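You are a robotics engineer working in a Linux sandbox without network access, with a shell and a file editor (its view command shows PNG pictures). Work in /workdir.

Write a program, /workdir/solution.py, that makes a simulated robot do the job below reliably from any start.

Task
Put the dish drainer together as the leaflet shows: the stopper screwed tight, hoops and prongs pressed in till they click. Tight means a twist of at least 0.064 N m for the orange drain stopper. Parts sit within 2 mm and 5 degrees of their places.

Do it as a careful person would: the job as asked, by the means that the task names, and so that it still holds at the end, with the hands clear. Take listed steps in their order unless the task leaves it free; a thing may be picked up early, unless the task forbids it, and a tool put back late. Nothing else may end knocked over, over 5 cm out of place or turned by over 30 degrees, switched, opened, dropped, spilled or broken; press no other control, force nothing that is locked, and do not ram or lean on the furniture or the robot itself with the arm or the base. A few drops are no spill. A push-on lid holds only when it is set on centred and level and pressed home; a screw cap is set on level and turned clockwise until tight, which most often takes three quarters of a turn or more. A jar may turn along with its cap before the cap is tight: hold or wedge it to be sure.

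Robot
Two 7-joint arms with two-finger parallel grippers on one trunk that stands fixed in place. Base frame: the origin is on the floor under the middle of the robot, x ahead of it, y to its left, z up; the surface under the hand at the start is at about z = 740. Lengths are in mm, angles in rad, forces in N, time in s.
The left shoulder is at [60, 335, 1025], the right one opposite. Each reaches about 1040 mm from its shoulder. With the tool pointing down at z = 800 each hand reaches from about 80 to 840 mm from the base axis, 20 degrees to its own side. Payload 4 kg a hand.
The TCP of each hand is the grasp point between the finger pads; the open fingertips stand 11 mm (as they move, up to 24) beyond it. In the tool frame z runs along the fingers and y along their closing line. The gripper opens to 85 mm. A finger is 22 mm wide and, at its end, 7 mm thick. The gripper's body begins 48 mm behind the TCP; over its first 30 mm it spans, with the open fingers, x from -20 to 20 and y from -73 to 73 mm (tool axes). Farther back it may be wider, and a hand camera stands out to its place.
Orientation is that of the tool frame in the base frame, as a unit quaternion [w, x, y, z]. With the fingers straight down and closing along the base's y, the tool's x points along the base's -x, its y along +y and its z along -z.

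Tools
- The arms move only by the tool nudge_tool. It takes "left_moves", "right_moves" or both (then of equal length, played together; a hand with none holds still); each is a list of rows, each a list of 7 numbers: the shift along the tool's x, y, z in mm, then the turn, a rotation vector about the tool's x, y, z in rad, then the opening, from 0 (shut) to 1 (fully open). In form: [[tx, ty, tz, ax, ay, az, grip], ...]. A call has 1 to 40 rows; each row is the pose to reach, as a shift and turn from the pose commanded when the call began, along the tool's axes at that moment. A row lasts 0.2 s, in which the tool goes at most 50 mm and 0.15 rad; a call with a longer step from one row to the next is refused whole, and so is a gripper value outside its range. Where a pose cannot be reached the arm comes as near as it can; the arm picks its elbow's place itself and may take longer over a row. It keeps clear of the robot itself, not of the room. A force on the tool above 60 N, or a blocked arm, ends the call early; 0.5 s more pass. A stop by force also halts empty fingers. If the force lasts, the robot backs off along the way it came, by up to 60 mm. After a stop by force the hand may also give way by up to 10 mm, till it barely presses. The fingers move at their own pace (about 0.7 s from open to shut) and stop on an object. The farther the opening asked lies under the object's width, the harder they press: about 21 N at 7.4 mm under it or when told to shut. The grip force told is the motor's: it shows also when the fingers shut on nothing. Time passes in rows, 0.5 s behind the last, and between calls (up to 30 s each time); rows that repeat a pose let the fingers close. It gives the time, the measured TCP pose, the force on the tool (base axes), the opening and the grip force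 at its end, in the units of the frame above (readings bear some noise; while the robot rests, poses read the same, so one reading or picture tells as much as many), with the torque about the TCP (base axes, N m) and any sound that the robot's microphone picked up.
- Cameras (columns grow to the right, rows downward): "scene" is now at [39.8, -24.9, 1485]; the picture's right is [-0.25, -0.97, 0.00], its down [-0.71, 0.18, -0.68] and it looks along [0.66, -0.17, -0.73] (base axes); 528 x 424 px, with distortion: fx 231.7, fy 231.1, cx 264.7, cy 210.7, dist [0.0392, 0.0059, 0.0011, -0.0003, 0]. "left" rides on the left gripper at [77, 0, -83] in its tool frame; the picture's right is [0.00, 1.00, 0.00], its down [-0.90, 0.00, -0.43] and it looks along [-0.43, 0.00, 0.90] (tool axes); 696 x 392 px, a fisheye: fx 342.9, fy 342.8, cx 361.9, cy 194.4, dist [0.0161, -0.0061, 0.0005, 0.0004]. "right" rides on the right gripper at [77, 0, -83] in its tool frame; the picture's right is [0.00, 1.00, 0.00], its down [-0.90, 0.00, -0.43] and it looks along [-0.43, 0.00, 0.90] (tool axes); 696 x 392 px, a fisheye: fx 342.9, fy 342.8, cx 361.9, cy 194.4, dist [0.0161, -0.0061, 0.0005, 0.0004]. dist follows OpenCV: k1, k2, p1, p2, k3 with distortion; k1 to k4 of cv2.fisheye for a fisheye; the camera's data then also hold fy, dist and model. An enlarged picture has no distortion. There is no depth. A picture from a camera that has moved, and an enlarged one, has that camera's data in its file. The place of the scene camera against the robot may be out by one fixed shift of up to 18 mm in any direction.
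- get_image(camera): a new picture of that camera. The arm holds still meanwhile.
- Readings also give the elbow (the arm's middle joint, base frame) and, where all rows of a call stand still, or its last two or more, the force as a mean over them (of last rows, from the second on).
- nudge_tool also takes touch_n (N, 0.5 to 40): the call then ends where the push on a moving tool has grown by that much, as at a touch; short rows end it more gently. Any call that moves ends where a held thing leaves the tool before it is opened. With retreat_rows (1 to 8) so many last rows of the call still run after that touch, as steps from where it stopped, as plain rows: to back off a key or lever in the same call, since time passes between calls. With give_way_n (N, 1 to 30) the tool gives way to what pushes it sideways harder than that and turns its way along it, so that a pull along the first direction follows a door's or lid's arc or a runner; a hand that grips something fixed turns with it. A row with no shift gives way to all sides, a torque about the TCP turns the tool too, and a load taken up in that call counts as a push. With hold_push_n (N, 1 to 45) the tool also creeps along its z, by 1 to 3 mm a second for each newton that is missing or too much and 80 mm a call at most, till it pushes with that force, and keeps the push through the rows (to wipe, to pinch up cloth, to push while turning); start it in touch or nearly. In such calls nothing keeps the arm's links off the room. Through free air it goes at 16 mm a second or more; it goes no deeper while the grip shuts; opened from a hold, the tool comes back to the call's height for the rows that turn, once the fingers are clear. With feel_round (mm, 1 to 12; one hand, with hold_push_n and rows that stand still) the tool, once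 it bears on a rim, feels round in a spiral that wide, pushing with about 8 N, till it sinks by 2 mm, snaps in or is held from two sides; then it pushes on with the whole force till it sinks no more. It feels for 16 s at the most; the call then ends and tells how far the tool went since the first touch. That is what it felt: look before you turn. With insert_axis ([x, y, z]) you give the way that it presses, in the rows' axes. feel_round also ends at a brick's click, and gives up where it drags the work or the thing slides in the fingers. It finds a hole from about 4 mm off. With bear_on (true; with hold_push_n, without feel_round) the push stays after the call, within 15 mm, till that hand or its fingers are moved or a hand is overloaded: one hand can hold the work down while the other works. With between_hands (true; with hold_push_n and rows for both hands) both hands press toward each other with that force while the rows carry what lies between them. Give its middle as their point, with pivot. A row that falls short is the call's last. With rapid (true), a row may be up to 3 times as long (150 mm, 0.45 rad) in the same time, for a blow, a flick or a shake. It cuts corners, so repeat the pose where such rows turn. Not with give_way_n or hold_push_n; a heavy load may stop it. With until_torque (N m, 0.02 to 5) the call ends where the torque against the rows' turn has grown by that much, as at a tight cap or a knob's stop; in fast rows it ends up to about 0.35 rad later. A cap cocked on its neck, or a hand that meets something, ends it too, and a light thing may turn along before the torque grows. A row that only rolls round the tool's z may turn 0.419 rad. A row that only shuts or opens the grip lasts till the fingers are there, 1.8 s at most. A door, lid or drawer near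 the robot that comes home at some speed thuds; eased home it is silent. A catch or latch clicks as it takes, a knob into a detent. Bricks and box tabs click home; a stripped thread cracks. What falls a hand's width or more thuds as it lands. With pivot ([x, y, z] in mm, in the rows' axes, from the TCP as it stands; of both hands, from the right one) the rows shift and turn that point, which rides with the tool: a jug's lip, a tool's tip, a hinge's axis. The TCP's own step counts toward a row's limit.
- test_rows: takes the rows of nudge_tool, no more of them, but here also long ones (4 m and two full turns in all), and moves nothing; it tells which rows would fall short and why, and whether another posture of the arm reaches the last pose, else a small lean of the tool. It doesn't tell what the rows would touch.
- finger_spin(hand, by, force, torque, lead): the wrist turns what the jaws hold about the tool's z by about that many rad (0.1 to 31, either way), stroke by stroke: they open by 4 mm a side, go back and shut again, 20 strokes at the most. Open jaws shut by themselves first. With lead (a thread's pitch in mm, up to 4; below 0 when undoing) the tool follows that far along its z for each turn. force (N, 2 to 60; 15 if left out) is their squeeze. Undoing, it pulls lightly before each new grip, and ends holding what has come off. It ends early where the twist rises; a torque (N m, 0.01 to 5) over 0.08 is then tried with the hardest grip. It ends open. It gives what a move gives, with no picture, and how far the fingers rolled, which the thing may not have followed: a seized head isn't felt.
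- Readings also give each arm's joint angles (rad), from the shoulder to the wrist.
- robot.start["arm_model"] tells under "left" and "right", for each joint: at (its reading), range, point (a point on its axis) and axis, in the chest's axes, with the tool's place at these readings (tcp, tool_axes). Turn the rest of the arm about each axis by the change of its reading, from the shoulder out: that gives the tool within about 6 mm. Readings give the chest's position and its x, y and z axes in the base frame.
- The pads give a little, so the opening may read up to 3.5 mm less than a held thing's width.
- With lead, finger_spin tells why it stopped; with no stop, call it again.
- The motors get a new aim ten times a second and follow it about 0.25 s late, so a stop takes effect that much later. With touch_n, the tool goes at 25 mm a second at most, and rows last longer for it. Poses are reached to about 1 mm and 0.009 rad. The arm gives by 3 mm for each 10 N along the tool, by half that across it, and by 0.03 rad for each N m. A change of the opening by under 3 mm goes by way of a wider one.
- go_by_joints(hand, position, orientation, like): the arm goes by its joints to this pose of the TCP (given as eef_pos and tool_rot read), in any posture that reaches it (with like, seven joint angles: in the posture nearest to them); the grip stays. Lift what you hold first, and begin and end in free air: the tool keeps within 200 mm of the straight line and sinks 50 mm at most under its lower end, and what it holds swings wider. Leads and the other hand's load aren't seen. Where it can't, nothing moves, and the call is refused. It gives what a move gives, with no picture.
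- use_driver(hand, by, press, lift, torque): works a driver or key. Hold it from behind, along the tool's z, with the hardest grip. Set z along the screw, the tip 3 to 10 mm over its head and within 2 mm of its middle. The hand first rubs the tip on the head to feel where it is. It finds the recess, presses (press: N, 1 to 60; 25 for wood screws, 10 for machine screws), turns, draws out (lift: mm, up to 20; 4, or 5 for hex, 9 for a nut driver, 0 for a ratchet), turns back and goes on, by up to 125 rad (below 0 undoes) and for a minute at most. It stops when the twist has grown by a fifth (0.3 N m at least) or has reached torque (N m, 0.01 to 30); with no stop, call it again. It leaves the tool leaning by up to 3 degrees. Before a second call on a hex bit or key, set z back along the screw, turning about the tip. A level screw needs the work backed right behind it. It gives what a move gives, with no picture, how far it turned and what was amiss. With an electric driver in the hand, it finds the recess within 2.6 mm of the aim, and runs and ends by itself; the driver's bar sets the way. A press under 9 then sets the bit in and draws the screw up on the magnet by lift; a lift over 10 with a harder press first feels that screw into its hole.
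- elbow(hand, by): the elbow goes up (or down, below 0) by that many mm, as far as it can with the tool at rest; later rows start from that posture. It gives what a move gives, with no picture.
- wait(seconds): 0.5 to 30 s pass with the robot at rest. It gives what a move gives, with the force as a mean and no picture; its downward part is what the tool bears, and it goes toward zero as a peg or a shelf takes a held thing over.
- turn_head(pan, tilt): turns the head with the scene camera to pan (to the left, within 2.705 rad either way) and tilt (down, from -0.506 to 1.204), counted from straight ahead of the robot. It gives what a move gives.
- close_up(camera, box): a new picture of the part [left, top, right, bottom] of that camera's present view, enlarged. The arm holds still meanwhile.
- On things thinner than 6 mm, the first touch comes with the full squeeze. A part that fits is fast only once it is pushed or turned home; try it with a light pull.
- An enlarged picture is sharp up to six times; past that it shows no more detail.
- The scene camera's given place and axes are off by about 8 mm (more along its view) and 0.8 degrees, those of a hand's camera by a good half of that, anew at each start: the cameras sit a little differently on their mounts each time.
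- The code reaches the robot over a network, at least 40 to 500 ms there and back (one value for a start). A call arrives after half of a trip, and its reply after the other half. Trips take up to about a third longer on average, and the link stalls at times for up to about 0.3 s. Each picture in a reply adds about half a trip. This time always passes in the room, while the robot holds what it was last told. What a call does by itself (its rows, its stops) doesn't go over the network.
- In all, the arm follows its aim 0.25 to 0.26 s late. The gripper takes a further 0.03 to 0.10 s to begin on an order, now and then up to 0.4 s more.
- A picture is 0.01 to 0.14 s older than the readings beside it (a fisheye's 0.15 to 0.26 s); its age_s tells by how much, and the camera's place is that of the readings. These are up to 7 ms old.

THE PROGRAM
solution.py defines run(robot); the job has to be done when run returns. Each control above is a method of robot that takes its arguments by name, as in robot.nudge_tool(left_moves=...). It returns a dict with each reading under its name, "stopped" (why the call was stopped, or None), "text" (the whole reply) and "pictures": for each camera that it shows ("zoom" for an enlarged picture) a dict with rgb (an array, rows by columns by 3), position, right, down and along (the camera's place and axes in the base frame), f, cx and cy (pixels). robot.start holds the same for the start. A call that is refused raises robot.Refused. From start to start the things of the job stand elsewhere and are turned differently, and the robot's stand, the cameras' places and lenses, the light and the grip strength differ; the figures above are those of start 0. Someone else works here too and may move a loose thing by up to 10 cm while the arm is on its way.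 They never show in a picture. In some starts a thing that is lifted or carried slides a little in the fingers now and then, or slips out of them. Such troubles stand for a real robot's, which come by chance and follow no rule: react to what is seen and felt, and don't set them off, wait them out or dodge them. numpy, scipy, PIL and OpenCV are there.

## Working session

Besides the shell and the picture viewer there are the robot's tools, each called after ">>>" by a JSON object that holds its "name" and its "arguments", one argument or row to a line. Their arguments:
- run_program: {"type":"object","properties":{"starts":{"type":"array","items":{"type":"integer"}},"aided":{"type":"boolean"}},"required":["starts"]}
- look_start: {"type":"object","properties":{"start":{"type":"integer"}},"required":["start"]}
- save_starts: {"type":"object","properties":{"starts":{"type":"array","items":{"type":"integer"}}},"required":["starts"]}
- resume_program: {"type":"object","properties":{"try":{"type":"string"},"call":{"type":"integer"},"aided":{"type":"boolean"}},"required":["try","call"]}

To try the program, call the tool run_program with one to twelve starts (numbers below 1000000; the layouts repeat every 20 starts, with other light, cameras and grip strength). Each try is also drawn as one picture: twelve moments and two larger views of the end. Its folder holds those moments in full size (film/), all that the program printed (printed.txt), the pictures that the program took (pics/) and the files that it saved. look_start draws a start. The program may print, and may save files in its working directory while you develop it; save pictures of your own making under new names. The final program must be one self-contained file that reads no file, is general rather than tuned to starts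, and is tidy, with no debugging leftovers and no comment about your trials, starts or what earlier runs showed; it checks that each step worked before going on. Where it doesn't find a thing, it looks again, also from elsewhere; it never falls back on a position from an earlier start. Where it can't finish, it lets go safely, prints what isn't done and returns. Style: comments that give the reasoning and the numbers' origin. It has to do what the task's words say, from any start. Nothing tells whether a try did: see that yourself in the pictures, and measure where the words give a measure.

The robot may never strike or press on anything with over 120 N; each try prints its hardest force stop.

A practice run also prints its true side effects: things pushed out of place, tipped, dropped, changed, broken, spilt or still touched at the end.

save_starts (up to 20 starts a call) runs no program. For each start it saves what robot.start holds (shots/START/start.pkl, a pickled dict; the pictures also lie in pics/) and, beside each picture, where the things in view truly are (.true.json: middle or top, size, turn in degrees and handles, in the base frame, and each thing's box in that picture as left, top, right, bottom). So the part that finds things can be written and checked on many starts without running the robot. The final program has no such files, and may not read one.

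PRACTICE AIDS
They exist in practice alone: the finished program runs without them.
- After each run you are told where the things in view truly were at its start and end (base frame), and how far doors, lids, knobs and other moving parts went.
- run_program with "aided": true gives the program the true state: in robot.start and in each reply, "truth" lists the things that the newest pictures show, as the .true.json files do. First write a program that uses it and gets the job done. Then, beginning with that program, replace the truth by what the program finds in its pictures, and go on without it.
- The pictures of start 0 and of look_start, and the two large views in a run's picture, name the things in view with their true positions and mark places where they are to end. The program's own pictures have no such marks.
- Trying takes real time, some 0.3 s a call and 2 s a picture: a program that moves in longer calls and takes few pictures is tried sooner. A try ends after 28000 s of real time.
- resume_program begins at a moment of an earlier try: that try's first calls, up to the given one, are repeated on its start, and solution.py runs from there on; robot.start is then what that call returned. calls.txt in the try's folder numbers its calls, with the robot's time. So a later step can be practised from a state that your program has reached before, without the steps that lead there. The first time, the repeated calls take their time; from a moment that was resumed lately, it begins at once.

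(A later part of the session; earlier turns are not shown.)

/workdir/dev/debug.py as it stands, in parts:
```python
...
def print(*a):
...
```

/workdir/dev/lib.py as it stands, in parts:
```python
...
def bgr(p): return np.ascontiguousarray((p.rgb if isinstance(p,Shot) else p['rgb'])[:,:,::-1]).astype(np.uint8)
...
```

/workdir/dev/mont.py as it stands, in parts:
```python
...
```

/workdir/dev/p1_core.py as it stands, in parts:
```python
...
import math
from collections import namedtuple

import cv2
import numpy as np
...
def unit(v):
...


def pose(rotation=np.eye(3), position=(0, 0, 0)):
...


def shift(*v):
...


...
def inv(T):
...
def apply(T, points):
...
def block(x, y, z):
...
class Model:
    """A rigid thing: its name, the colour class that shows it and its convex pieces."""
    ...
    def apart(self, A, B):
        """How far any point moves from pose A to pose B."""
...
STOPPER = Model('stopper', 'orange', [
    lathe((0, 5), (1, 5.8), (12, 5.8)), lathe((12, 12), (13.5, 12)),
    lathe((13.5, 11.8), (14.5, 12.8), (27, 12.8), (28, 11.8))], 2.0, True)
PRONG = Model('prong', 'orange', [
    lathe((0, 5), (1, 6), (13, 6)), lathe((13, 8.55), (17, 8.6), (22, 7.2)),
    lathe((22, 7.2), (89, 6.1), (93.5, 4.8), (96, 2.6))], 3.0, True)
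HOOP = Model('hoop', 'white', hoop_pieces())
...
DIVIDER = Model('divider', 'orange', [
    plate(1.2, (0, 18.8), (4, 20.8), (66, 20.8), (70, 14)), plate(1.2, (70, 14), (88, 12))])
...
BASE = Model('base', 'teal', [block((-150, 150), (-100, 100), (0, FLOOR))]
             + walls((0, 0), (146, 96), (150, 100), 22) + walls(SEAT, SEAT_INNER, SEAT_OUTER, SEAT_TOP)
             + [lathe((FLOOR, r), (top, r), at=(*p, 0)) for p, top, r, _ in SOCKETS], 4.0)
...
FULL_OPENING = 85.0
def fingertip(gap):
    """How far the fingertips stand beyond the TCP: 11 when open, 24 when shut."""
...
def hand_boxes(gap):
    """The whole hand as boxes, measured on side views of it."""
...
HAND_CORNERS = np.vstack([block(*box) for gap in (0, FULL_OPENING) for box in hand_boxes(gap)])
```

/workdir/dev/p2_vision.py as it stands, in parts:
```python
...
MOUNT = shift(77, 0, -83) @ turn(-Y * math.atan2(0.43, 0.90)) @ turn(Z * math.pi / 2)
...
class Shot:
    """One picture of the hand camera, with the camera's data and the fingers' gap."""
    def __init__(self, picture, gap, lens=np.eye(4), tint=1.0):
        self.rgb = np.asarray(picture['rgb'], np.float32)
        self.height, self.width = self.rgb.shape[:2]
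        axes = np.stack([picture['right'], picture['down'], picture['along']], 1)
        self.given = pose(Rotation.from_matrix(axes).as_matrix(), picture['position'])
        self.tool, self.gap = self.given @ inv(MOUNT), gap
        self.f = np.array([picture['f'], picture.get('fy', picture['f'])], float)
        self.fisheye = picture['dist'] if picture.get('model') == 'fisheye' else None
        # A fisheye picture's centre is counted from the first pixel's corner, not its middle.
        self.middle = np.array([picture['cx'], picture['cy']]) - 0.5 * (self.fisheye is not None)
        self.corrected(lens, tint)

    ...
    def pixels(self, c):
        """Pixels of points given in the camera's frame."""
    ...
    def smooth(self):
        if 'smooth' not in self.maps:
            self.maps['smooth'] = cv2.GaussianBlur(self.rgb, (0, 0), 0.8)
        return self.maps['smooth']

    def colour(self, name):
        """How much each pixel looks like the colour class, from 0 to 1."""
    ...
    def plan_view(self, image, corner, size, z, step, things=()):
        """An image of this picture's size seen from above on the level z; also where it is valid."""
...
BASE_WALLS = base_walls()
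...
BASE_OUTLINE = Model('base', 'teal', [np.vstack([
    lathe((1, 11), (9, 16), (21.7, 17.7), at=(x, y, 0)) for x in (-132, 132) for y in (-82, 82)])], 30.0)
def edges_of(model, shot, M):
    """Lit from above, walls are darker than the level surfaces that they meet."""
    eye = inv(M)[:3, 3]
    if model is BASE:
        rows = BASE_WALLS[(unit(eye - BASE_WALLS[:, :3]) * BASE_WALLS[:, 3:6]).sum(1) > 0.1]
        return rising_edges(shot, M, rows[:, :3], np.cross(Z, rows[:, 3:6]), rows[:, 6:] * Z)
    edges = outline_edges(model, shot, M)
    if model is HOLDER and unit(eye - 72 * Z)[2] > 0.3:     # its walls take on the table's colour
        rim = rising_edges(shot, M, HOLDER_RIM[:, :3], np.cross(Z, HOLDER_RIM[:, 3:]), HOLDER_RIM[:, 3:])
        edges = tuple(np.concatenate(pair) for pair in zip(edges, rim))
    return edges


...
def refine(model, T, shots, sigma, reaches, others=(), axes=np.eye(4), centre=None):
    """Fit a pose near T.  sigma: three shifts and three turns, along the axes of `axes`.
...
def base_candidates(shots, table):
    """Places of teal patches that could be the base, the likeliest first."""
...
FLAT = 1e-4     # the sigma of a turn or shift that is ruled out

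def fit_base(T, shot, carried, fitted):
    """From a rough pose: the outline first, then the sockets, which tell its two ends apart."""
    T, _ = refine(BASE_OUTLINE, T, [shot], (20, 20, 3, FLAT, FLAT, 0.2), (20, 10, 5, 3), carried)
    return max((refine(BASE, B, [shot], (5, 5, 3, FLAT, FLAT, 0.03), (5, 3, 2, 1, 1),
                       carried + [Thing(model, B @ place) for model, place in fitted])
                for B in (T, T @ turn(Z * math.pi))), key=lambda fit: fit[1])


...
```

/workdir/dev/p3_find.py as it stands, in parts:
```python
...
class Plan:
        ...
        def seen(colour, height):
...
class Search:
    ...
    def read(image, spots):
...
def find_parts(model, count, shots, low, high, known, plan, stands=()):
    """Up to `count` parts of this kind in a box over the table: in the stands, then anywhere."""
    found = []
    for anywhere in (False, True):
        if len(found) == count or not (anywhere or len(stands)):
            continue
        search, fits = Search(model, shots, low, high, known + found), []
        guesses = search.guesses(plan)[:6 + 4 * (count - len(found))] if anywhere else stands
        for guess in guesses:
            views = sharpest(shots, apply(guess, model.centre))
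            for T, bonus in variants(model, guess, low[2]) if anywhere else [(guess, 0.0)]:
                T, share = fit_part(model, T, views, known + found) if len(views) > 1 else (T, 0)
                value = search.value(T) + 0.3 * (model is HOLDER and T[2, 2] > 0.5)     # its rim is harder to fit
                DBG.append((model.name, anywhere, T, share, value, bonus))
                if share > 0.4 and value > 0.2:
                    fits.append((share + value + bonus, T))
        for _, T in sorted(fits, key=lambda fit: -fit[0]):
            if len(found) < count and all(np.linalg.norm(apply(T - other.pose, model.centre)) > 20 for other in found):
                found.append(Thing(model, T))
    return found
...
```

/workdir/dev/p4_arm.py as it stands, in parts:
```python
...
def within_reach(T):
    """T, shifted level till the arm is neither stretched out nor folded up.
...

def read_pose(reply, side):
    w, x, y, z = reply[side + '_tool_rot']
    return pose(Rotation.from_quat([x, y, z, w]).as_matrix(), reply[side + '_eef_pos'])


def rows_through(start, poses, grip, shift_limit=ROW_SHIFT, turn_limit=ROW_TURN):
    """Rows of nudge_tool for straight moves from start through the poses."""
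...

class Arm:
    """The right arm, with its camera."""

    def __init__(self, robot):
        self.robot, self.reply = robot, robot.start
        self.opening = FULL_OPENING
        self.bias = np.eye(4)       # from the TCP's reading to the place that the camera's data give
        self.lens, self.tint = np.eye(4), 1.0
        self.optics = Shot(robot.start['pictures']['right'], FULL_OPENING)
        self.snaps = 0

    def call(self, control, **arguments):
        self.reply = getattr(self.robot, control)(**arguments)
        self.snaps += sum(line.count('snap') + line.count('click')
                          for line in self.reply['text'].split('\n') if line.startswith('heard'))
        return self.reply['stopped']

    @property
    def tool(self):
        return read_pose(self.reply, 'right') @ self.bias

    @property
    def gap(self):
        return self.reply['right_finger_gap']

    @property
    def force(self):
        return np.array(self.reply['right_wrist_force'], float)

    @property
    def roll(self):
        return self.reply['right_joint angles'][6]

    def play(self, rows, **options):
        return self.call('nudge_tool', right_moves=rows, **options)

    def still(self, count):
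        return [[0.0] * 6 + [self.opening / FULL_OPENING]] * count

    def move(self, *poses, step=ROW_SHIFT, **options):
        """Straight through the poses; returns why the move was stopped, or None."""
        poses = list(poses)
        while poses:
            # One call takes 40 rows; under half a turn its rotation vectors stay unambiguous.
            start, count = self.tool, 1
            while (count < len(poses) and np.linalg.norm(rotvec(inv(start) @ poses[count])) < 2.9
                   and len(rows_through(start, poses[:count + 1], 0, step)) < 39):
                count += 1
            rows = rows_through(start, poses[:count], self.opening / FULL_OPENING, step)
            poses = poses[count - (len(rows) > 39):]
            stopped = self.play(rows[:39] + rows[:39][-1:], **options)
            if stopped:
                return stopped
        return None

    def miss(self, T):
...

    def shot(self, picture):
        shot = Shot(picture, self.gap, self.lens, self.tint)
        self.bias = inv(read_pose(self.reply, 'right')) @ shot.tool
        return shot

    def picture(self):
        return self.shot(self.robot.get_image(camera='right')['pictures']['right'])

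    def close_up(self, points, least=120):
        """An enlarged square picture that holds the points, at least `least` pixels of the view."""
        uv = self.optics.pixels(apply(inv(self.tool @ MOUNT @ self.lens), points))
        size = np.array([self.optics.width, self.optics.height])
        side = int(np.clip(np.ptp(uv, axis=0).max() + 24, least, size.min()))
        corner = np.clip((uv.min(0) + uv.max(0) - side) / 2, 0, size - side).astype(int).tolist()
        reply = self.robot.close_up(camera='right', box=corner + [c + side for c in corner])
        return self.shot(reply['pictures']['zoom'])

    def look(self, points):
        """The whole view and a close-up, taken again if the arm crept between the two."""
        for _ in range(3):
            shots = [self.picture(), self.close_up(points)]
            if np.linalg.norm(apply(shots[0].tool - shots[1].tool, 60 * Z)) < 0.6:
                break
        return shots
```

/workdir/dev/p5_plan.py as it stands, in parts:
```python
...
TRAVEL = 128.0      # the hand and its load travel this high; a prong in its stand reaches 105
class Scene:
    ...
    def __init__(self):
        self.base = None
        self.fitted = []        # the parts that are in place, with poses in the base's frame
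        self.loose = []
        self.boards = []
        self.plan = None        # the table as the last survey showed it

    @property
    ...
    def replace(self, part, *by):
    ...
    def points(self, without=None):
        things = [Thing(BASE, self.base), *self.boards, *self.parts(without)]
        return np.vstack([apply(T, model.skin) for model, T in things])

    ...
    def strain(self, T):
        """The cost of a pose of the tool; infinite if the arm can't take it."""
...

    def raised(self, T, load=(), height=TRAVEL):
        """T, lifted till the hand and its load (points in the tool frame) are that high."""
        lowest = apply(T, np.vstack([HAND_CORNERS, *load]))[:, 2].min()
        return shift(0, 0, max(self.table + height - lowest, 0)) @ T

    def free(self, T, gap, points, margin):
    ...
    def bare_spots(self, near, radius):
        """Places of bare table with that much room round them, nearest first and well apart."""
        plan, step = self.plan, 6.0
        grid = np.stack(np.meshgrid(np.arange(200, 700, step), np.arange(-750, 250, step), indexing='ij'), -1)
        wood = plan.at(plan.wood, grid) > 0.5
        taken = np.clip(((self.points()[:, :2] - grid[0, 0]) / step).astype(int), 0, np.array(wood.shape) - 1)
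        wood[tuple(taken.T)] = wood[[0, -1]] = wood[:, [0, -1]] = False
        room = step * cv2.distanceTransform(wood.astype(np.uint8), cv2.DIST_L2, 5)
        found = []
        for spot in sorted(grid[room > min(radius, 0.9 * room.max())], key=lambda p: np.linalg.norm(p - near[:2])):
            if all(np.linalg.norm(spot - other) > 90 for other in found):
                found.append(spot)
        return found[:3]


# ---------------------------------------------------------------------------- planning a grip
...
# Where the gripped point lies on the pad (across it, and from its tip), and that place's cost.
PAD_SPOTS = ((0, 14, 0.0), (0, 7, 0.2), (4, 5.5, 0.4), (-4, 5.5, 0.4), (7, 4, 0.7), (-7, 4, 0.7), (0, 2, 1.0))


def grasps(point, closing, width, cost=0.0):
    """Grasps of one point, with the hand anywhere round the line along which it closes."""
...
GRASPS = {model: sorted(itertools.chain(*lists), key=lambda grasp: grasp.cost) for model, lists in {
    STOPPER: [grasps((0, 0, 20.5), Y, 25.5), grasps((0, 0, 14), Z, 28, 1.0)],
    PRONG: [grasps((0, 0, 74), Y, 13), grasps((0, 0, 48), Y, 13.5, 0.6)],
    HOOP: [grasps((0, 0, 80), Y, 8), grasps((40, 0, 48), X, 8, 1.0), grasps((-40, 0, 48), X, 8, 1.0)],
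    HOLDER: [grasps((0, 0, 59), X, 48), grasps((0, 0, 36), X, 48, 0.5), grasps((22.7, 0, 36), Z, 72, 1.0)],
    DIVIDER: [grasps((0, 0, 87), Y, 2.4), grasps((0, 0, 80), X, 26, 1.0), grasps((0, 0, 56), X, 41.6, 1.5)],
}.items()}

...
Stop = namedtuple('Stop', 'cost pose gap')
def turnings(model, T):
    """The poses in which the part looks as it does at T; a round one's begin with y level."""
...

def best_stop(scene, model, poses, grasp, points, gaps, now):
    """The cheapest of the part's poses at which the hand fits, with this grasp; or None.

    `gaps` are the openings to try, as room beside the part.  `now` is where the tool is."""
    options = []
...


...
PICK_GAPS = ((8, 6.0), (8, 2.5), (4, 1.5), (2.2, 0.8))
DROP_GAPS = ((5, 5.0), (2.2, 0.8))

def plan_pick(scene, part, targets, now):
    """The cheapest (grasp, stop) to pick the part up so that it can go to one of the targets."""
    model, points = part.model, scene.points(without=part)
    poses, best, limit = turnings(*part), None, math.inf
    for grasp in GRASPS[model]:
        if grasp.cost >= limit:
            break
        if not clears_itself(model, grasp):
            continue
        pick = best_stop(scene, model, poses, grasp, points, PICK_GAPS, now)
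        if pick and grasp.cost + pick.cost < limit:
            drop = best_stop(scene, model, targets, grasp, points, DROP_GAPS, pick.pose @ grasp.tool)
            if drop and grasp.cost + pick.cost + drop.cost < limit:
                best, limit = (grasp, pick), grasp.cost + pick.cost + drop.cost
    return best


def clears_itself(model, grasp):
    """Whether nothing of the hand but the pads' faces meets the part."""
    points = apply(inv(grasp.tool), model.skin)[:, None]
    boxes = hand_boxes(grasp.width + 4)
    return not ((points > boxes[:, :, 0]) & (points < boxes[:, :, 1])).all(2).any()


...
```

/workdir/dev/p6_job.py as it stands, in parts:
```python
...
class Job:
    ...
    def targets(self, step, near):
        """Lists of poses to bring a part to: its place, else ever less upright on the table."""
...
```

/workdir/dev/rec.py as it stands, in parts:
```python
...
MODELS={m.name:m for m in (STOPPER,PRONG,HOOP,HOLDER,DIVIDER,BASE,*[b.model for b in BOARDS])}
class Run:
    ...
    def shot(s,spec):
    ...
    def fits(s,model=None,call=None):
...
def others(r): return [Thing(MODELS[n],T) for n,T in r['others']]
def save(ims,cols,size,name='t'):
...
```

View /workdir/pics/t.png

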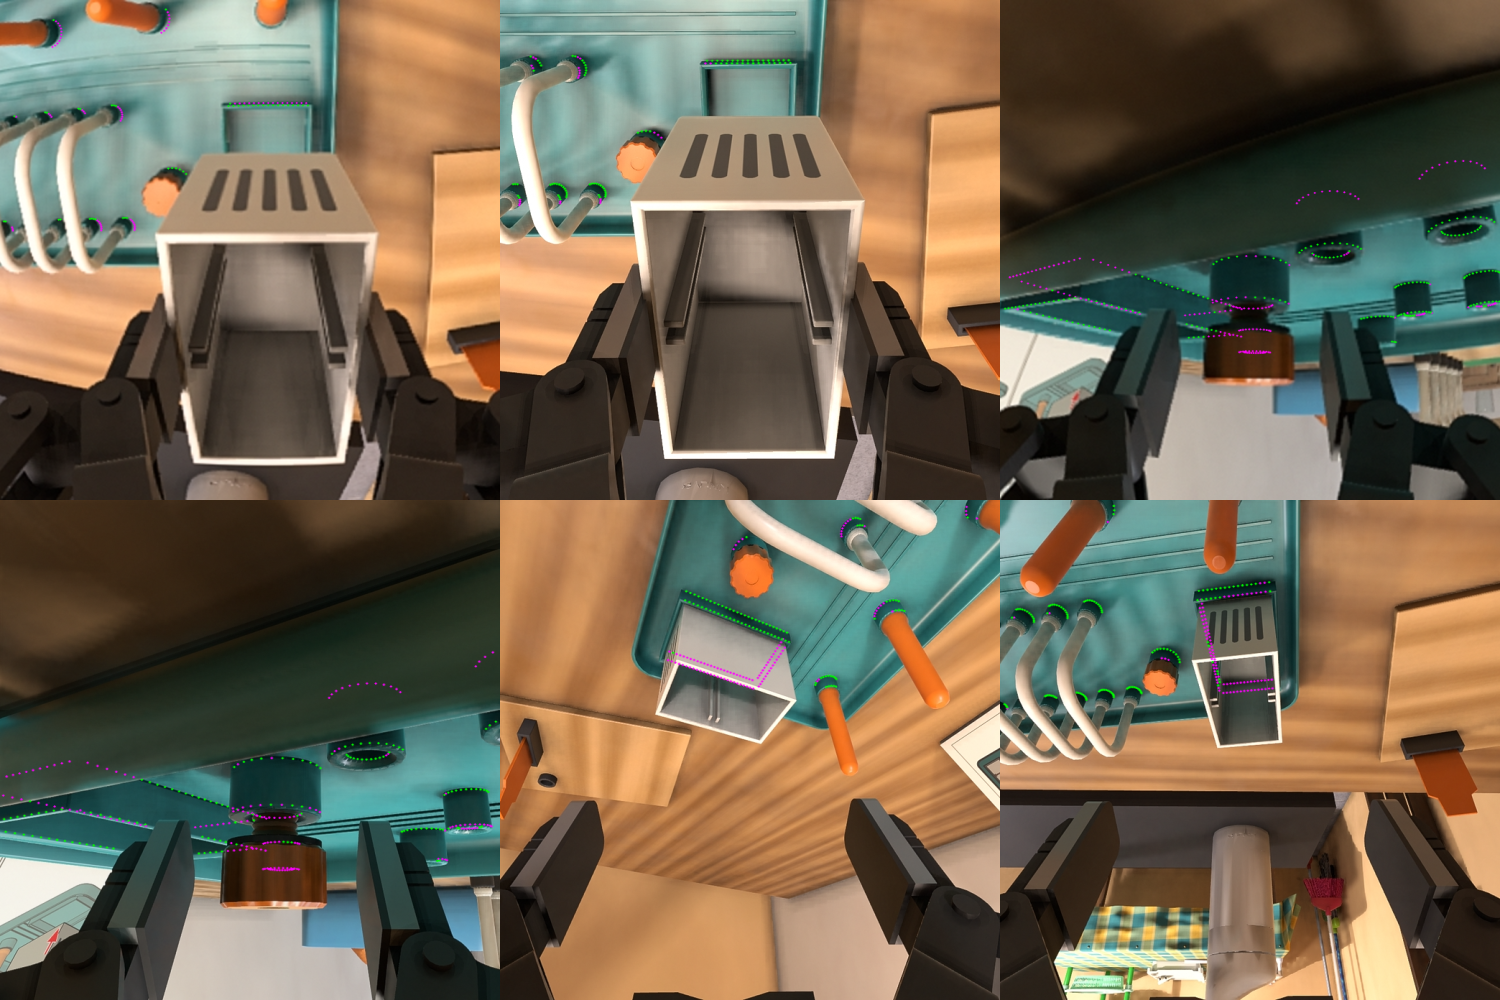

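```bash
cd /workdir/dev; export OMP_NUM_THREADS=1 OPENBLAS_NUM_THREADS=1; awk '{n=substr($0,2,4)+0; if (n>=451 && n<=480) print}' ../runs/015_start52/log.txt | sed 's/ q \[.*\] / /' | cut -c1-170 | head -30; sed -n 452,470p ../runs/015_start52/calls.txt | grep get_
cat > t33.py <<'E'
from rec import *
R=Run('015_start52'); r=R.fits('base',451)[0]; _,gap,lens,tint=r['shots'][0]
cs=[c for c in sorted(R.files) if c>451][:2]
shots=[R.shot((c,85,lens,tint)) for c in cs]
corner, step = np.array([100.0, -900.0]), 4.0
views = [s.plan_view(s.colour('teal'), corner, (900, 1500), 755, step) for s in shots]
teal = sum(v * valid for v, valid in views) / np.maximum(sum(valid for _, valid in views), 1)
save([bgr(s) for s in shots]+[cv2.cvtColor((teal*255).astype(np.uint8),cv2.COLOR_GRAY2BGR)],2,700)
print(base_candidates(shots,740))
E
python3 t33.py
```

```text
[ 451  780.6]   fit base pics [445, 448, 451] q 0.58 moved 0.5 [452.4, -210.2, 751.0] tilt 0.1 yaw -81.1  | err [-0.6, -0.2, 0.0] true tilt 0 yaw -81.0
[ 451  780.6]   fit base pics [445] q 0.81 moved 1.2 [451.5, -210.3, 750.7] tilt 0.0 yaw -81.1  | err [-1.5, -0.3, -0.3] true tilt 0 yaw -81.0
[ 451  780.6]   fit base pics [445] q 0.59 moved 0.6 [451.7, -210.5, 750.8] tilt 0.0 yaw -81.1  | err [-1.3, -0.5, -0.2] true tilt 0 yaw -81.0
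[ 451  780.6]   fit base pics [445] q 0.05 moved 2.0 [450.0, -209.2, 750.0] tilt 0.0 yaw 98.8  | err [-3.0, 0.8, -1.0] true tilt 0 yaw -81.0
[ 451  780.6] PRINT Looking again: the base is not where it was.
[ 451  780.6] == look_again
[ 451  780.6] == survey
[ 451  780.6] == find_base
[ 452  785.8]      nudge 21  [491.1, -214.3, 1122.4] tilt 0.2 yaw 175.0 F [0.9, 0.3, 0.0] gap 85.3  
[ 453  786.6]      nudge 1  [490.9, -214.6, 1122.6] tilt 0.4 yaw 174.8 F [0.2, -0.7, 0.1] gap 85.3  
[ 455  791.9]      nudge 22  [420.1, -132.0, 1115.9] tilt 8.6 yaw -30.6 F [-1.0, -0.8, 0.1] gap 85.3  
[ 456  792.7]      nudge 1  [420.1, -132.0, 1116.0] tilt 8.6 yaw -30.7 F [-1.1, -0.5, 0.1] gap 85.3  
[ 458  794.8]      nudge 6  [436.7, -189.4, 976.1] tilt 6.0 yaw -53.1 F [0.7, -0.1, 0.2] gap 85.3  
[ 459  795.6]      nudge 1  [436.6, -189.1, 976.3] tilt 6.0 yaw -53.1 F [-0.4, 0.7, 0.2] gap 85.3  
[ 460  795.6]   fit base pics [460] q 0.47 moved 4.5 [453.1, -210.2, 748.8] tilt 0.0 yaw 99.7  | err [0.1, -0.2, -2.2] true tilt 0 yaw -81.0
[ 460  795.6]   fit base pics [460] q 0.11 moved 1.4 [453.2, -210.2, 747.7] tilt 0.0 yaw 99.4  | err [0.2, -0.2, -3.3] true tilt 0 yaw -81.0
[ 460  795.6]   fit base pics [460] q 0.37 moved 4.3 [454.0, -211.1, 749.9] tilt 0.0 yaw -81.2  | err [1.0, -1.1, -1.1] true tilt 0 yaw -81.0
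[ 461  799.5]      nudge 15  [523.9, 307.3, 960.9] tilt 21.6 yaw -10.0 F [0.1, 0.5, -0.2] gap 85.3  
[ 462  800.3]      nudge 1  [524.2, 306.8, 961.2] tilt 21.7 yaw -10.1 F [-0.4, -0.5, -0.6] gap 85.3  
[ 463  800.3]   fit base pics [463] q 0.05 moved 19.3 [592.8, 377.3, 751.8] tilt 0.0 yaw 140.9  | err [139.8, 587.3, 0.8] true tilt 0 yaw -81.0
[ 463  800.3]   fit base pics [463] q 0.09 moved 1.7 [593.2, 376.0, 750.8] tilt 0.0 yaw 140.8  | err [140.2, 586.0, -0.2] true tilt 0 yaw -81.0
[ 463  800.3]   fit base pics [463] q 0.08 moved 1.8 [593.7, 378.6, 751.3] tilt 0.0 yaw -39.0  | err [140.7, 588.6, 0.3] true tilt 0 yaw -81.0
[ 464  804.2]      nudge 15  [416.8, -133.0, 1115.5] tilt 8.4 yaw -30.6 F [0.8, -0.1, 0.6] gap 85.3  
[ 465  805.1]      nudge 1  [416.9, -132.5, 1115.3] tilt 8.4 yaw -30.5 F [0.9, -0.7, 0.4] gap 85.3  
[ 467  810.4]      nudge 22  [495.4, -214.4, 1122.1] tilt 0.4 yaw 174.7 F [-0.2, 0.9, -0.3] gap 85.3  
[ 468  811.2]      nudge 1  [495.3, -214.3, 1122.0] tilt 0.4 yaw 174.8 F [0.0, -0.6, 0.0] gap 85.3  
[ 470  813.3]      nudge 6  [477.5, -210.4, 975.6] tilt 5.8 yaw 179.5 F [0.1, -0.4, -0.2] gap 85.3  
[ 471  814.1]      nudge 1  [477.6, -210.4, 975.9] tilt 5.7 yaw 179.5 F [0.1, 0.0, -0.7] gap 85.3  
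[ 472  814.1]   fit base pics [472] q 0.66 moved 3.0 [453.3, -211.4, 748.7] tilt 0.0 yaw 98.9  | err [0.3, -1.4, -2.3] true tilt 0 yaw -81.0
[ 472  814.1]   fit base pics [472] q 0.08 moved 2.2 [453.7, -211.1, 748.1] tilt 0.0 yaw 99.5  | err [0.7, -1.1, -2.9] true tilt 0 yaw -81.0
454 786.8 s get_image
457 792.8 s get_image
460 795.7 s get_image
463 800.5 s get_image
466 805.2 s get_image
469 811.4 s get_image
[array([[-1.52057245e-01, -9.88371688e-01,  0.00000000e+00,
         4.53109802e+02],
       [ 9.88371688e-01, -1.52057245e-01,  0.00000000e+00,
        -2.11213928e+02],
       [ 0.00000000e+00,  0.00000000e+00,  1.00000000e+00,
         7.40000000e+02],
       [ 0.00000000e+00,  0.00000000e+00,  0.00000000e+00,
         1.00000000e+00]]), array([[-7.46141351e-01, -6.65787567e-01,  0.00000000e+00,
         5.83132881e+02],
       [ 6.65787567e-01, -7.46141351e-01,  0.00000000e+00,
         3.71235107e+02],
       [ 0.00000000e+00,  0.00000000e+00,  1.00000000e+00,
         7.40000000e+02],
       [ 0.00000000e+00,  0.00000000e+00,  0.00000000e+00,
         1.00000000e+00]])]
```

View /workdir/pics/t.png

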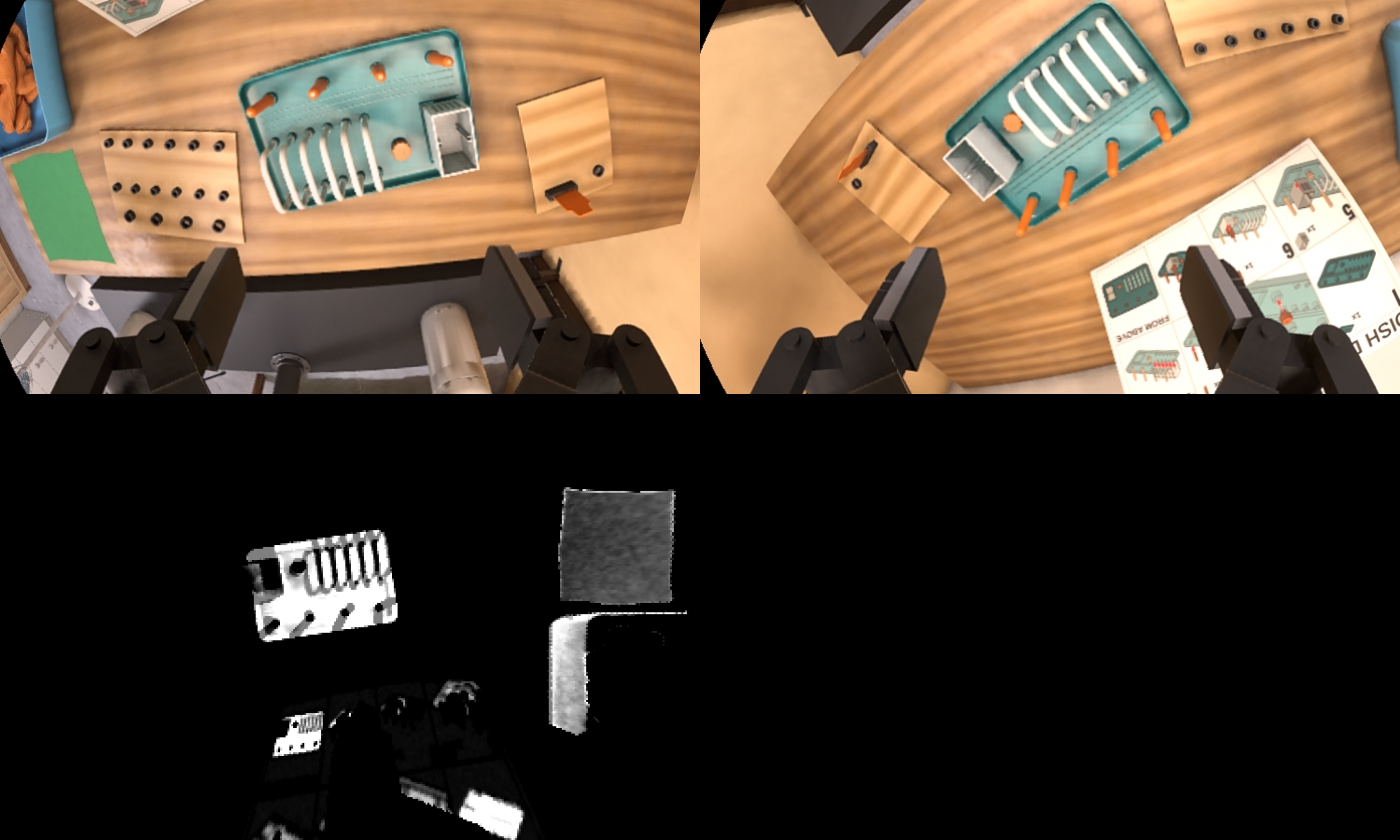

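```bash
cd /workdir/dev; export OMP_NUM_THREADS=1 OPENBLAS_NUM_THREADS=1; cat held.py; python3 held.py '015*' | cut -c1-170 | head -70
```

```text
# held.py RUNGLOB : in-hand deviations
from rec import *
for d in sorted(glob.glob(f'/workdir/runs/{sys.argv[1]}*')):
    if not os.path.exists(d+'/rec.pkl'): continue
    R=Run(os.path.basename(d)); last=None; lastg=None
    for r in R.rec:
        if 'held' in r and r['true']:
            m=MODELS[r['held']]; s=Shot(R.picture(r['shots'][0][0]),0); e=apply(inv(s.tool),r['true']['centre'])
            g=e-apply(r['gripped'],m.centre); q=e-apply(r['est'],m.centre)
            tg=angle((s.tool@r['gripped'])[:3,2],Z)/DEG; te=angle((s.tool@r['est'])[:3,2],Z)/DEG
            big=np.linalg.norm(g)>3.2 or abs(tg-r['true']['tilt'])>3 or np.linalg.norm(q)>3.2
            if big and (lastg is not r['gripped'] or np.linalg.norm(g-last)>2):
                print(d[-7:],r['shots'][0][0],m.name,'t-g',g.round(1),'t-e',q.round(1),'tilt t/g/e',r['true']['tilt'],round(tg,1),round(te,1)); last=g; lastg=r['gripped']
start41 230 prong t-g [1.  0.  3.1] t-e [ 0.3 -0.1  2.3] tilt t/g/e 0 0.2 0.2
start41 1256 hoop t-g [ 1.3 -0.9  3.2] t-e [ 1.  -0.8  1.4] tilt t/g/e 90 90.2 90.3
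start43 94 stopper t-g [-1.6 -0.1 -2.9] t-e [ 0.4 -0.2 -1.8] tilt t/g/e 1 0.1 0.1
start43 97 stopper t-g [-2.5  0.3 -5.7] t-e [-2.2  0.3 -5.4] tilt t/g/e 1 0.1 0.1
start45 96 stopper t-g [-4.  -1.   1.9] t-e [-4.  -1.   1.9] tilt t/g/e 2 0.2 0.3
start48 327 hoop t-g [-0.9 -1.4 -5.1] t-e [-0.1 -1.4 -4.7] tilt t/g/e 0 0.2 0.1
start48 403 hoop t-g [ 0.4 -0.3 -4.3] t-e [ 1.9 -0.6 -3.9] tilt t/g/e 1 0.4 1.3
start58 166 stopper t-g [-0.   0.5 -1.7] t-e [ 0.3  0.5 -1.5] tilt t/g/e 94 89.9 89.9
```

```bash
cd /workdir/dev; export OMP_NUM_THREADS=1 OPENBLAS_NUM_THREADS=1; cat > t34.py <<'E'
from rec import *
rng=np.random.default_rng(0)
data=[]
for n in (40,41,42,43,45,48,52,58,59):
    R=Run(f'015_start{n}'); seen={}
    for r in R.rec:
        if 'held' in r and r['true'] and len(r['shots'])==2:
            k=seen[r['held']]=seen.get(r['held'],0)+1
            if r['held'] in('hoop','prong') and k%3!=2: continue
            data.append((n,r,R))
print(len(data))
def fit(m,tool,G,width,shots,oth,s,reaches):
    grip=apply(inv(G),(0,0,fingertip(width)-10)); rolling=0.03 if m is HOOP else 0.01
    return refine(m,tool@G,shots,(s,0.4,s,rolling,0.02,rolling),reaches,oth,tool,grip)
out=[]
for n,r,R in data:
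    shots=R.shots(r); m=MODELS[r['held']]; tool=shots[0].tool; e=apply(inv(tool),r['true']['centre']); oth=others(r)
    for slide in (0,1):
        a=rng.uniform(0,6.28); d=slide*rng.uniform(4,8)*np.array([math.cos(a),0,math.sin(a)])
        G=shift(d)@r['gripped']
        A,qa=fit(m,tool,G,r['width'],shots,oth,1.2,(4,2.5,1.5,1,.8))
        B,qb=fit(m,tool,G,r['width'],shots,oth,5,(9,6,4,2.5,1.5,1,.8))
        err=lambda P:(apply(inv(tool)@P,m.centre)-e)
        out.append((m.name,slide,err(tool@G),err(A),err(B),qa,qb,n,r['shots'][0][0]))
pickle.dump(out,open('/tmp/t34.pkl','wb'))
for name in ('stopper','prong','hoop','holder','divider'):
    for slide in (0,1):
        o=[x for x in out if x[0]==name and x[1]==slide]
        f=lambda k,i:'%.1f/%.1f'%(np.sqrt(np.mean([x[k][i]**2 for x in o])),max(abs(x[k][i]) for x in o))
        print(name,slide,len(o),'G x',f(2,0),'z',f(2,2),'| A x',f(3,0),'z',f(3,2),'| B x',f(4,0),'z',f(4,2),'| qa %.2f qb %.2f'%(np.mean([x[5] for x in o]),np.mean([x[6] for x in o])),'dq',np.round(np.percentile([x[6]-x[5] for x in o],(0,25,50,75,100)),2))
E
time python3 t34.py
```

```text
78
stopper 0 19 G x 1.4/2.6 z 1.6/5.7 | A x 1.2/2.9 z 1.7/6.1 | B x 1.1/2.3 z 1.5/3.2 | qa 0.79 qb 0.86 dq [-0.04 -0.02  0.    0.06  0.88]
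stopper 1 19 G x 4.3/7.2 z 4.0/8.0 | A x 4.1/7.6 z 4.0/8.0 | B x 2.2/4.8 z 3.4/8.8 | qa 0.32 qb 0.82 dq [0.05 0.25 0.53 0.74 0.86]
prong 0 18 G x 0.8/2.3 z 0.8/1.7 | A x 0.6/1.8 z 0.8/1.6 | B x 0.6/1.7 z 1.1/1.9 | qa 0.93 qb 0.94 dq [-0.09 -0.01 -0.    0.    0.12]
prong 1 18 G x 4.6/8.1 z 4.8/7.9 | A x 4.3/7.7 z 4.7/7.7 | B x 1.8/3.6 z 3.0/5.4 | qa 0.51 qb 0.86 dq [-0.08  0.17  0.38  0.53  0.74]
hoop 0 23 G x 1.2/2.4 z 1.2/4.2 | A x 1.0/2.5 z 1.1/3.5 | B x 1.1/2.2 z 1.5/2.7 | qa 0.90 qb 0.94 dq [-0.    0.01  0.03  0.07  0.12]
hoop 1 23 G x 5.0/8.5 z 4.0/6.5 | A x 4.5/7.9 z 3.9/6.4 | B x 2.5/5.2 z 2.7/6.3 | qa 0.75 qb 0.89 dq [0.   0.05 0.12 0.19 0.38]
holder 0 11 G x 0.7/1.1 z 0.8/1.5 | A x 0.8/1.1 z 0.9/1.8 | B x 0.8/1.1 z 0.9/1.8 | qa 0.92 qb 0.92 dq [-0.    0.    0.    0.01  0.01]
holder 1 11 G x 4.5/7.5 z 4.4/7.2 | A x 4.0/7.3 z 3.6/7.1 | B x 0.8/1.0 z 0.9/1.7 | qa 0.57 qb 0.93 dq [0.   0.21 0.4  0.5  0.77]
divider 0 7 G x 0.4/0.7 z 0.6/1.2 | A x 0.3/0.6 z 0.6/1.2 | B x 1.0/1.4 z 0.8/1.4 | qa 0.86 qb 0.86 dq [-0.03 -0.01 -0.    0.    0.02]
divider 1 7 G x 3.9/7.4 z 4.8/7.4 | A x 3.7/7.3 z 4.8/7.3 | B x 2.9/6.4 z 4.4/6.4 | qa 0.86 qb 0.87 dq [-0.    0.    0.01  0.02  0.04]
real	0m17.971s
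user	0m17.075s
sys	0m0.724s
```

```bash
cd /workdir/dev; export OMP_NUM_THREADS=1 OPENBLAS_NUM_THREADS=1; sed -i 's/B,qb=fit(m,tool,G,r\[.width.\],shots,oth,5,(9,6,4,2.5,1.5,1,.8))/B,qb=fit(m,tool,G,r["width"],shots,oth,float(sys.argv[1]),eval(sys.argv[2]))/' t34.py; (python3 t34.py 15 "(9,6,4,2.5,1.5,1,.8)" | cut -d'|' -f1,3,4 | sed 's/G x.*| B/B/' > /tmp/a.txt &  python3 t34.py 30 "(9,9,6,6,4,4,2.5,1.5,1,.8)" | cut -d'|' -f1,3,4| sed 's/G x.*| B/B/' > /tmp/b.txt; wait); cat /tmp/a.txt /tmp/b.txt
```

```text
78
stopper 0 19 B x 2.0/5.4 z 3.0/9.6 | qa 0.79 qb 0.85 dq [-0.53 -0.03  0.    0.1   0.83]
stopper 1 19 B x 2.3/6.1 z 3.8/11.1 | qa 0.32 qb 0.86 dq [0.12 0.3  0.6  0.75 0.91]
prong 0 18 B x 0.7/1.6 z 1.3/2.4 | qa 0.93 qb 0.91 dq [-0.11 -0.02 -0.01 -0.    0.03]
prong 1 18 B x 0.8/1.6 z 1.4/2.9 | qa 0.51 qb 0.90 dq [0.06 0.27 0.42 0.53 0.67]
hoop 0 23 B x 1.1/2.2 z 1.6/2.8 | qa 0.90 qb 0.95 dq [-0.    0.02  0.03  0.08  0.13]
hoop 1 23 B x 1.8/4.5 z 4.2/12.3 | qa 0.75 qb 0.92 dq [-0.02  0.08  0.17  0.24  0.38]
holder 0 11 B x 0.8/1.1 z 0.9/1.8 | qa 0.92 qb 0.93 dq [-0.    0.    0.    0.01  0.01]
holder 1 11 B x 0.8/1.0 z 0.9/1.8 | qa 0.57 qb 0.92 dq [0.   0.21 0.39 0.5  0.77]
divider 0 7 B x 3.1/5.4 z 1.9/4.3 | qa 0.86 qb 0.86 dq [-0.01 -0.    0.    0.    0.01]
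divider 1 7 B x 3.0/6.0 z 4.4/6.8 | qa 0.86 qb 0.86 dq [-0.05 -0.01  0.    0.02  0.02]
78
stopper 0 19 B x 2.6/6.1 z 4.1/11.2 | qa 0.79 qb 0.85 dq [-0.49 -0.04  0.    0.13  0.82]
stopper 1 19 B x 2.5/6.2 z 4.1/11.4 | qa 0.32 qb 0.85 dq [0.13 0.28 0.59 0.75 0.92]
prong 0 18 B x 0.7/1.6 z 1.5/2.6 | qa 0.93 qb 0.91 dq [-0.15 -0.01  0.    0.01  0.03]
prong 1 18 B x 0.7/1.5 z 1.6/2.8 | qa 0.51 qb 0.94 dq [0.06 0.3  0.46 0.56 0.76]
hoop 0 23 B x 1.1/2.2 z 1.6/2.8 | qa 0.90 qb 0.95 dq [-0.01  0.02  0.03  0.08  0.13]
hoop 1 23 B x 1.6/4.2 z 4.9/16.7 | qa 0.75 qb 0.94 dq [-0.    0.12  0.17  0.27  0.38]
holder 0 11 B x 0.8/1.1 z 0.9/1.8 | qa 0.92 qb 0.92 dq [-0.    0.    0.    0.    0.01]
holder 1 11 B x 0.8/1.0 z 0.9/1.8 | qa 0.57 qb 0.92 dq [0.   0.21 0.39 0.49 0.77]
divider 0 7 B x 5.0/9.0 z 5.0/10.2 | qa 0.86 qb 0.86 dq [-0.06 -0.   -0.    0.01  0.03]
divider 1 7 B x 4.2/7.3 z 4.3/6.8 | qa 0.86 qb 0.86 dq [-0.05 -0.01 -0.01  0.02  0.03]
```

```bash
cd /workdir/dev; cp -r /workdir/dev /tmp/dev_backup_2345 2>/dev/null; python3 - <<'E'
def sub(f, *pairs):
    s=open(f).read()
    for a,b in pairs:
        assert s.count(a)==1,(f,a,s.count(a))
        s=s.replace(a,b)
    open(f,'w').write(s)

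sub('p2_vision.py',
("self.rgb = np.asarray(picture['rgb'], np.float32)","self.rgb = np.asarray(picture['rgb'])"),
("cv2.GaussianBlur(self.rgb, (0, 0), 0.8)","cv2.GaussianBlur(self.rgb.astype(np.float32), (0, 0), 0.8)"),
("""        rows = BASE_WALLS[(unit(eye - BASE_WALLS[:, :3]) * BASE_WALLS[:, 3:6]).sum(1) > 0.1]
""","""        sight = unit(eye - BASE_WALLS[:, :3])       # from low down, the rim hides the sockets
        rows = BASE_WALLS[((sight * BASE_WALLS[:, 3:6]).sum(1) > 0.1) & (sight[:, 2] > 0.3)]
"""),
("""def fit_base(T, shot, carried, fitted):
    \"\"\"From a rough pose: the outline first, then the sockets, which tell its two ends apart.\"\"\"
    T, _ = refine(BASE_OUTLINE, T, [shot], (20, 20, 3, FLAT, FLAT, 0.2), (20, 10, 5, 3), carried)
    return max((refine(BASE, B, [shot], (5, 5, 3, FLAT, FLAT, 0.03), (5, 3, 2, 1, 1),
""","""def fit_base(T, shots, carried, fitted):
    \"\"\"From a rough pose: the outline first, then the sockets, which tell its two ends apart.\"\"\"
    T, _ = refine(BASE_OUTLINE, T, shots, (20, 20, 1, FLAT, FLAT, 0.2), (20, 10, 5, 3), carried)
    return max((refine(BASE, B, shots, (5, 5, 2, FLAT, FLAT, 0.03), (5, 3, 2, 1, 1),
"""))

sub('p3_find.py',
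("""                DBG.append((model.name, anywhere, T, share, value, bonus))
""",""),
("""    return found
DBG = []
""","""    return found
"""))

s=open('p4_arm.py').read()
s=s[:s.index('class Arm:')]+'''class Arm:
    """One arm, with its camera."""

    def __init__(self, robot, side):
        self.robot, self.side, self.reply = robot, side, robot.start
        self.opening = FULL_OPENING
        self.bias = np.eye(4)       # from the TCP's reading to the place that the camera's data give
        self.lens, self.tint = np.eye(4), 1.0
        self.optics = Shot(robot.start['pictures'][side], FULL_OPENING)
        self.snaps = 0
        self.at_rest = True

    def call(self, control, **arguments):
        self.reply, self.at_rest = getattr(self.robot, control)(**arguments), control == 'wait'
        self.snaps += sum(line.count('snap') + line.count('click')
                          for line in self.reply['text'].split('\\n') if line.startswith('heard'))
        return self.reply['stopped']

    @property
    def reading(self):
        w, x, y, z = self.reply[self.side + '_tool_rot']
        return pose(Rotation.from_quat([x, y, z, w]).as_matrix(), self.reply[self.side + '_eef_pos'])

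    @property
    def tool(self):
        return self.reading @ self.bias

    @property
    def gap(self):
        return self.reply[self.side + '_finger_gap']

    @property
    def force(self):
        return np.array(self.reply[self.side + '_wrist_force'], float)

    @property
    def joints(self):
        return np.array(self.reply[self.side + '_joint angles'], float)

    @property
    def roll(self):
        return self.joints[6]

    def play(self, rows, **options):
        return self.call('nudge_tool', **{self.side + '_moves': rows}, **options)

'''+s[s.index('    def still(self, count):'):]
open('p4_arm.py','w').write(s)
sub('p4_arm.py',
('''def read_pose(reply, side):
    w, x, y, z = reply[side + '_tool_rot']
    return pose(Rotation.from_quat([x, y, z, w]).as_matrix(), reply[side + '_eef_pos'])


''',''),
('''    def shot(self, picture):
        shot = Shot(picture, self.gap, self.lens, self.tint)
        self.bias = inv(read_pose(self.reply, 'right')) @ shot.tool
        return shot

    def picture(self):
        return self.shot(self.robot.get_image(camera='right')['pictures']['right'])
''','''    def rest(self):
        """A picture is up to 0.26 s older than its readings, so the arm must have come to rest."""
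        if not self.at_rest:
            self.call('wait', seconds=0.5)

    def shot(self, picture):
        shot = Shot(picture, self.gap, self.lens, self.tint)
        self.bias = inv(self.reading) @ shot.tool
        return shot

    def picture(self):
        self.rest()
        return self.shot(self.robot.get_image(camera=self.side)['pictures'][self.side])
'''),
('''        uv = self.optics.pixels(apply(inv(self.tool @ MOUNT @ self.lens), points))
''','''        self.rest()
        uv = self.optics.pixels(apply(inv(self.tool @ MOUNT @ self.lens), points))
'''),
("self.robot.close_up(camera='right', box","self.robot.close_up(camera=self.side, box"),
('''        """The whole view and a close-up, taken again if the arm crept between the two."""
        for _ in range(3):
            shots = [self.picture(), self.close_up(points)]
            if np.linalg.norm(apply(shots[0].tool - shots[1].tool, 60 * Z)) < 0.6:
                break
        return shots''','''        """The whole view, and a close-up of the points."""
        return [self.picture(), self.close_up(points)]'''))

sub('p5_plan.py',
('''        self.boards = []
        self.plan = None        # the table as the last survey showed it
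''','''        self.obstacles = []     # the boards, and the left hand while it holds a part
        self.plan = None        # the table as the last survey showed it
        self.headroom = TRAVEL
'''),
("*self.boards, *self.parts","*self.obstacles, *self.parts"),
('''    def raised(self, T, load=(), height=TRAVEL):
        """T, lifted till the hand and its load (points in the tool frame) are that high."""
        lowest = apply(T, np.vstack([HAND_CORNERS, *load]))[:, 2].min()
        return shift(0, 0, max(self.table + height - lowest, 0)) @ T
''','''    def raised(self, T, load=(), height=None):
        """T, lifted till the hand and its load (points in the tool frame) are that high."""
        lowest = apply(T, np.vstack([HAND_CORNERS, *load]))[:, 2].min()
        return shift(0, 0, max(self.table + (height or self.headroom) - lowest, 0)) @ T
'''),
('''PAD_SPOTS = ((0, 14, 0.0), (0, 7, 0.2), (4, 5.5, 0.4), (-4, 5.5, 0.4), (7, 4, 0.7), (-7, 4, 0.7), (0, 2, 1.0))
''','''PAD_SPOTS = ((0, 14, 0.0), (0, 7, 0.2), (4, 5.5, 0.4), (-4, 5.5, 0.4), (0, 4, 0.5),
             (7, 4, 0.7), (-7, 4, 0.7), (0, 2, 1.0), (0, -1, 1.5))
FIRM = 0.65     # a slender part is pressed in only with a grasp that costs less than this
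'''),
('''    STOPPER: [grasps((0, 0, 20.5), Y, 25.5), grasps((0, 0, 14), Z, 28, 1.0)],
    PRONG: [grasps((0, 0, 74), Y, 13), grasps((0, 0, 48), Y, 13.5, 0.6)],
    HOOP: [grasps((0, 0, 80), Y, 8), grasps((40, 0, 48), X, 8, 1.0), grasps((-40, 0, 48), X, 8, 1.0)],
''','''    STOPPER: [grasps((0, 0, 20.5), Y, 25.5), grasps((0, 0, 5), Y, 11.6, 0.7), grasps((0, 0, 14), Z, 28, 1.0)],
    PRONG: [grasps((0, 0, 74), Y, 13), grasps((0, 0, 63), Y, 13.3, 0.1), grasps((0, 0, 85), Y, 12.8, 0.7)],
    HOOP: [grasps((0, 0, 80), Y, 8), grasps((40, 0, 39), X, 8, 0.7), grasps((-40, 0, 39), X, 8, 0.7),
           grasps((0, 0, 80), Z, 8, 0.9)],
'''),
('''    DIVIDER: [grasps((0, 0, 87), Y, 2.4), grasps((0, 0, 80), X, 26, 1.0), grasps((0, 0, 56), X, 41.6, 1.5)],
''','''    DIVIDER: [grasps((0, 0, 87), Y, 2.4), grasps((0, 0, 52), X, 41.6, 0.7), grasps((0, 0, 80), X, 28, 1.5)],
'''),
('''def best_stop(scene, model, poses, grasp, points, gaps, now):
''','''def best_stop(scene, model, poses, points, gaps, grasp, now):
'''),
('''def plan_pick(scene, part, targets, now):
    """The cheapest (grasp, stop) to pick the part up so that it can go to one of the targets."""
    model, points = part.model, scene.points(without=part)
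    poses, best, limit = turnings(*part), None, math.inf
    for grasp in GRASPS[model]:
        if grasp.cost >= limit:
            break
        if not clears_itself(model, grasp):
            continue
        pick = best_stop(scene, model, poses, grasp, points, PICK_GAPS, now)
        if pick and grasp.cost + pick.cost < limit:
            drop = best_stop(scene, model, targets, grasp, points, DROP_GAPS, pick.pose @ grasp.tool)
            if drop and grasp.cost + pick.cost + drop.cost < limit:
                best, limit = (grasp, pick), grasp.cost + pick.cost + drop.cost
    return best


def clears_itself(model, grasp):
    """Whether nothing of the hand but the pads' faces meets the part."""
    points = apply(inv(grasp.tool), model.skin)[:, None]
    boxes = hand_boxes(grasp.width + 4)
    return not ((points > boxes[:, :, 0]) & (points < boxes[:, :, 1])).all(2).any()
''','''def plan_pick(scene, part, onward, now):
    """The cheapest (grasp, stop) to pick the part up; onward(grasp, now) gives its next stop."""
    model, points = part.model, scene.points(without=part)
    poses, best, limit = turnings(*part), None, math.inf
    for grasp in GRASPS[model]:
        if grasp.cost >= limit:
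            break
        if hand_meets(apply(inv(grasp.tool), model.skin), grasp.width + 4):
            continue
        pick = best_stop(scene, model, poses, points, PICK_GAPS, grasp, now)
        if pick and grasp.cost + pick.cost < limit:
            drop = onward(grasp, pick.pose @ grasp.tool)
            if drop and grasp.cost + pick.cost + drop.cost < limit:
                best, limit = (grasp, pick), grasp.cost + pick.cost + drop.cost
    return best


def hand_meets(points, gap, margin=0.0):
    """Whether any of the points, given in the tool frame, is within the margin of the hand."""
    boxes, points = hand_boxes(gap), points[:, None]
    return ((points > boxes[:, :, 0] - margin) & (points < boxes[:, :, 1] + margin)).all(2).any()


# A slender part that lies flat can't be stood up on the table, so the left hand holds it upright
# in the air, like a vice: level, from the left, by one of these (point, width)s.
VICE = np.array([400.0, 0.0, 215.0])    # the part's foot, over the table; the cameras hang 100 lower
VICE_HOLDS = {PRONG: [((0, 0, 34), 14.2)], HOOP: [((40, 0, 34), 8), ((-40, 0, 34), 8)], DIVIDER: [((0, 0, 18), 41.6)]}
VICE_ROOM = 30.0
LEFT_HAND = Model('left hand', None, [block(*box) for box in hand_boxes(40)], 8.0)


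def vice_hold(scene, model, right):
    """The left tool's pose, away from the right tool's, and the part's width there."""
    foot = VICE + scene.table * Z
    point, width = max(VICE_HOLDS[model], key=lambda hold: np.linalg.norm(foot + hold[0] - right[:3, 3]))
    return pose(np.stack([-Z, X, -Y], 1), foot + point) @ shift(0, 0, 14 - fingertip(width)), width


def vice_stop(scene, model, grasp, _now):
    """The part's pose in the vice at which the right hand can offer it best; or None."""
    options, gap = [], min(grasp.width + 16, FULL_OPENING)
    for S in model.turns:
        P = shift(VICE + scene.table * Z) @ S
        T = P @ grasp.tool
        if scene.strain(T) < math.inf and np.linalg.norm(within_reach(scene.raised(T)) - T) < 5:
            left, _ = vice_hold(scene, model, T)
            if not hand_meets(apply(inv(T) @ left, LEFT_HAND.skin), gap, 2.0):
                options.append(Stop(0.2 * (1 - T[1, 2]), P, gap))
    return min(options, key=lambda stop: stop.cost, default=None)
'''))
sub('p1_core.py',("from collections import namedtuple\n","from collections import namedtuple\nfrom functools import partial\n"))
E
```

```text
(no output)
```

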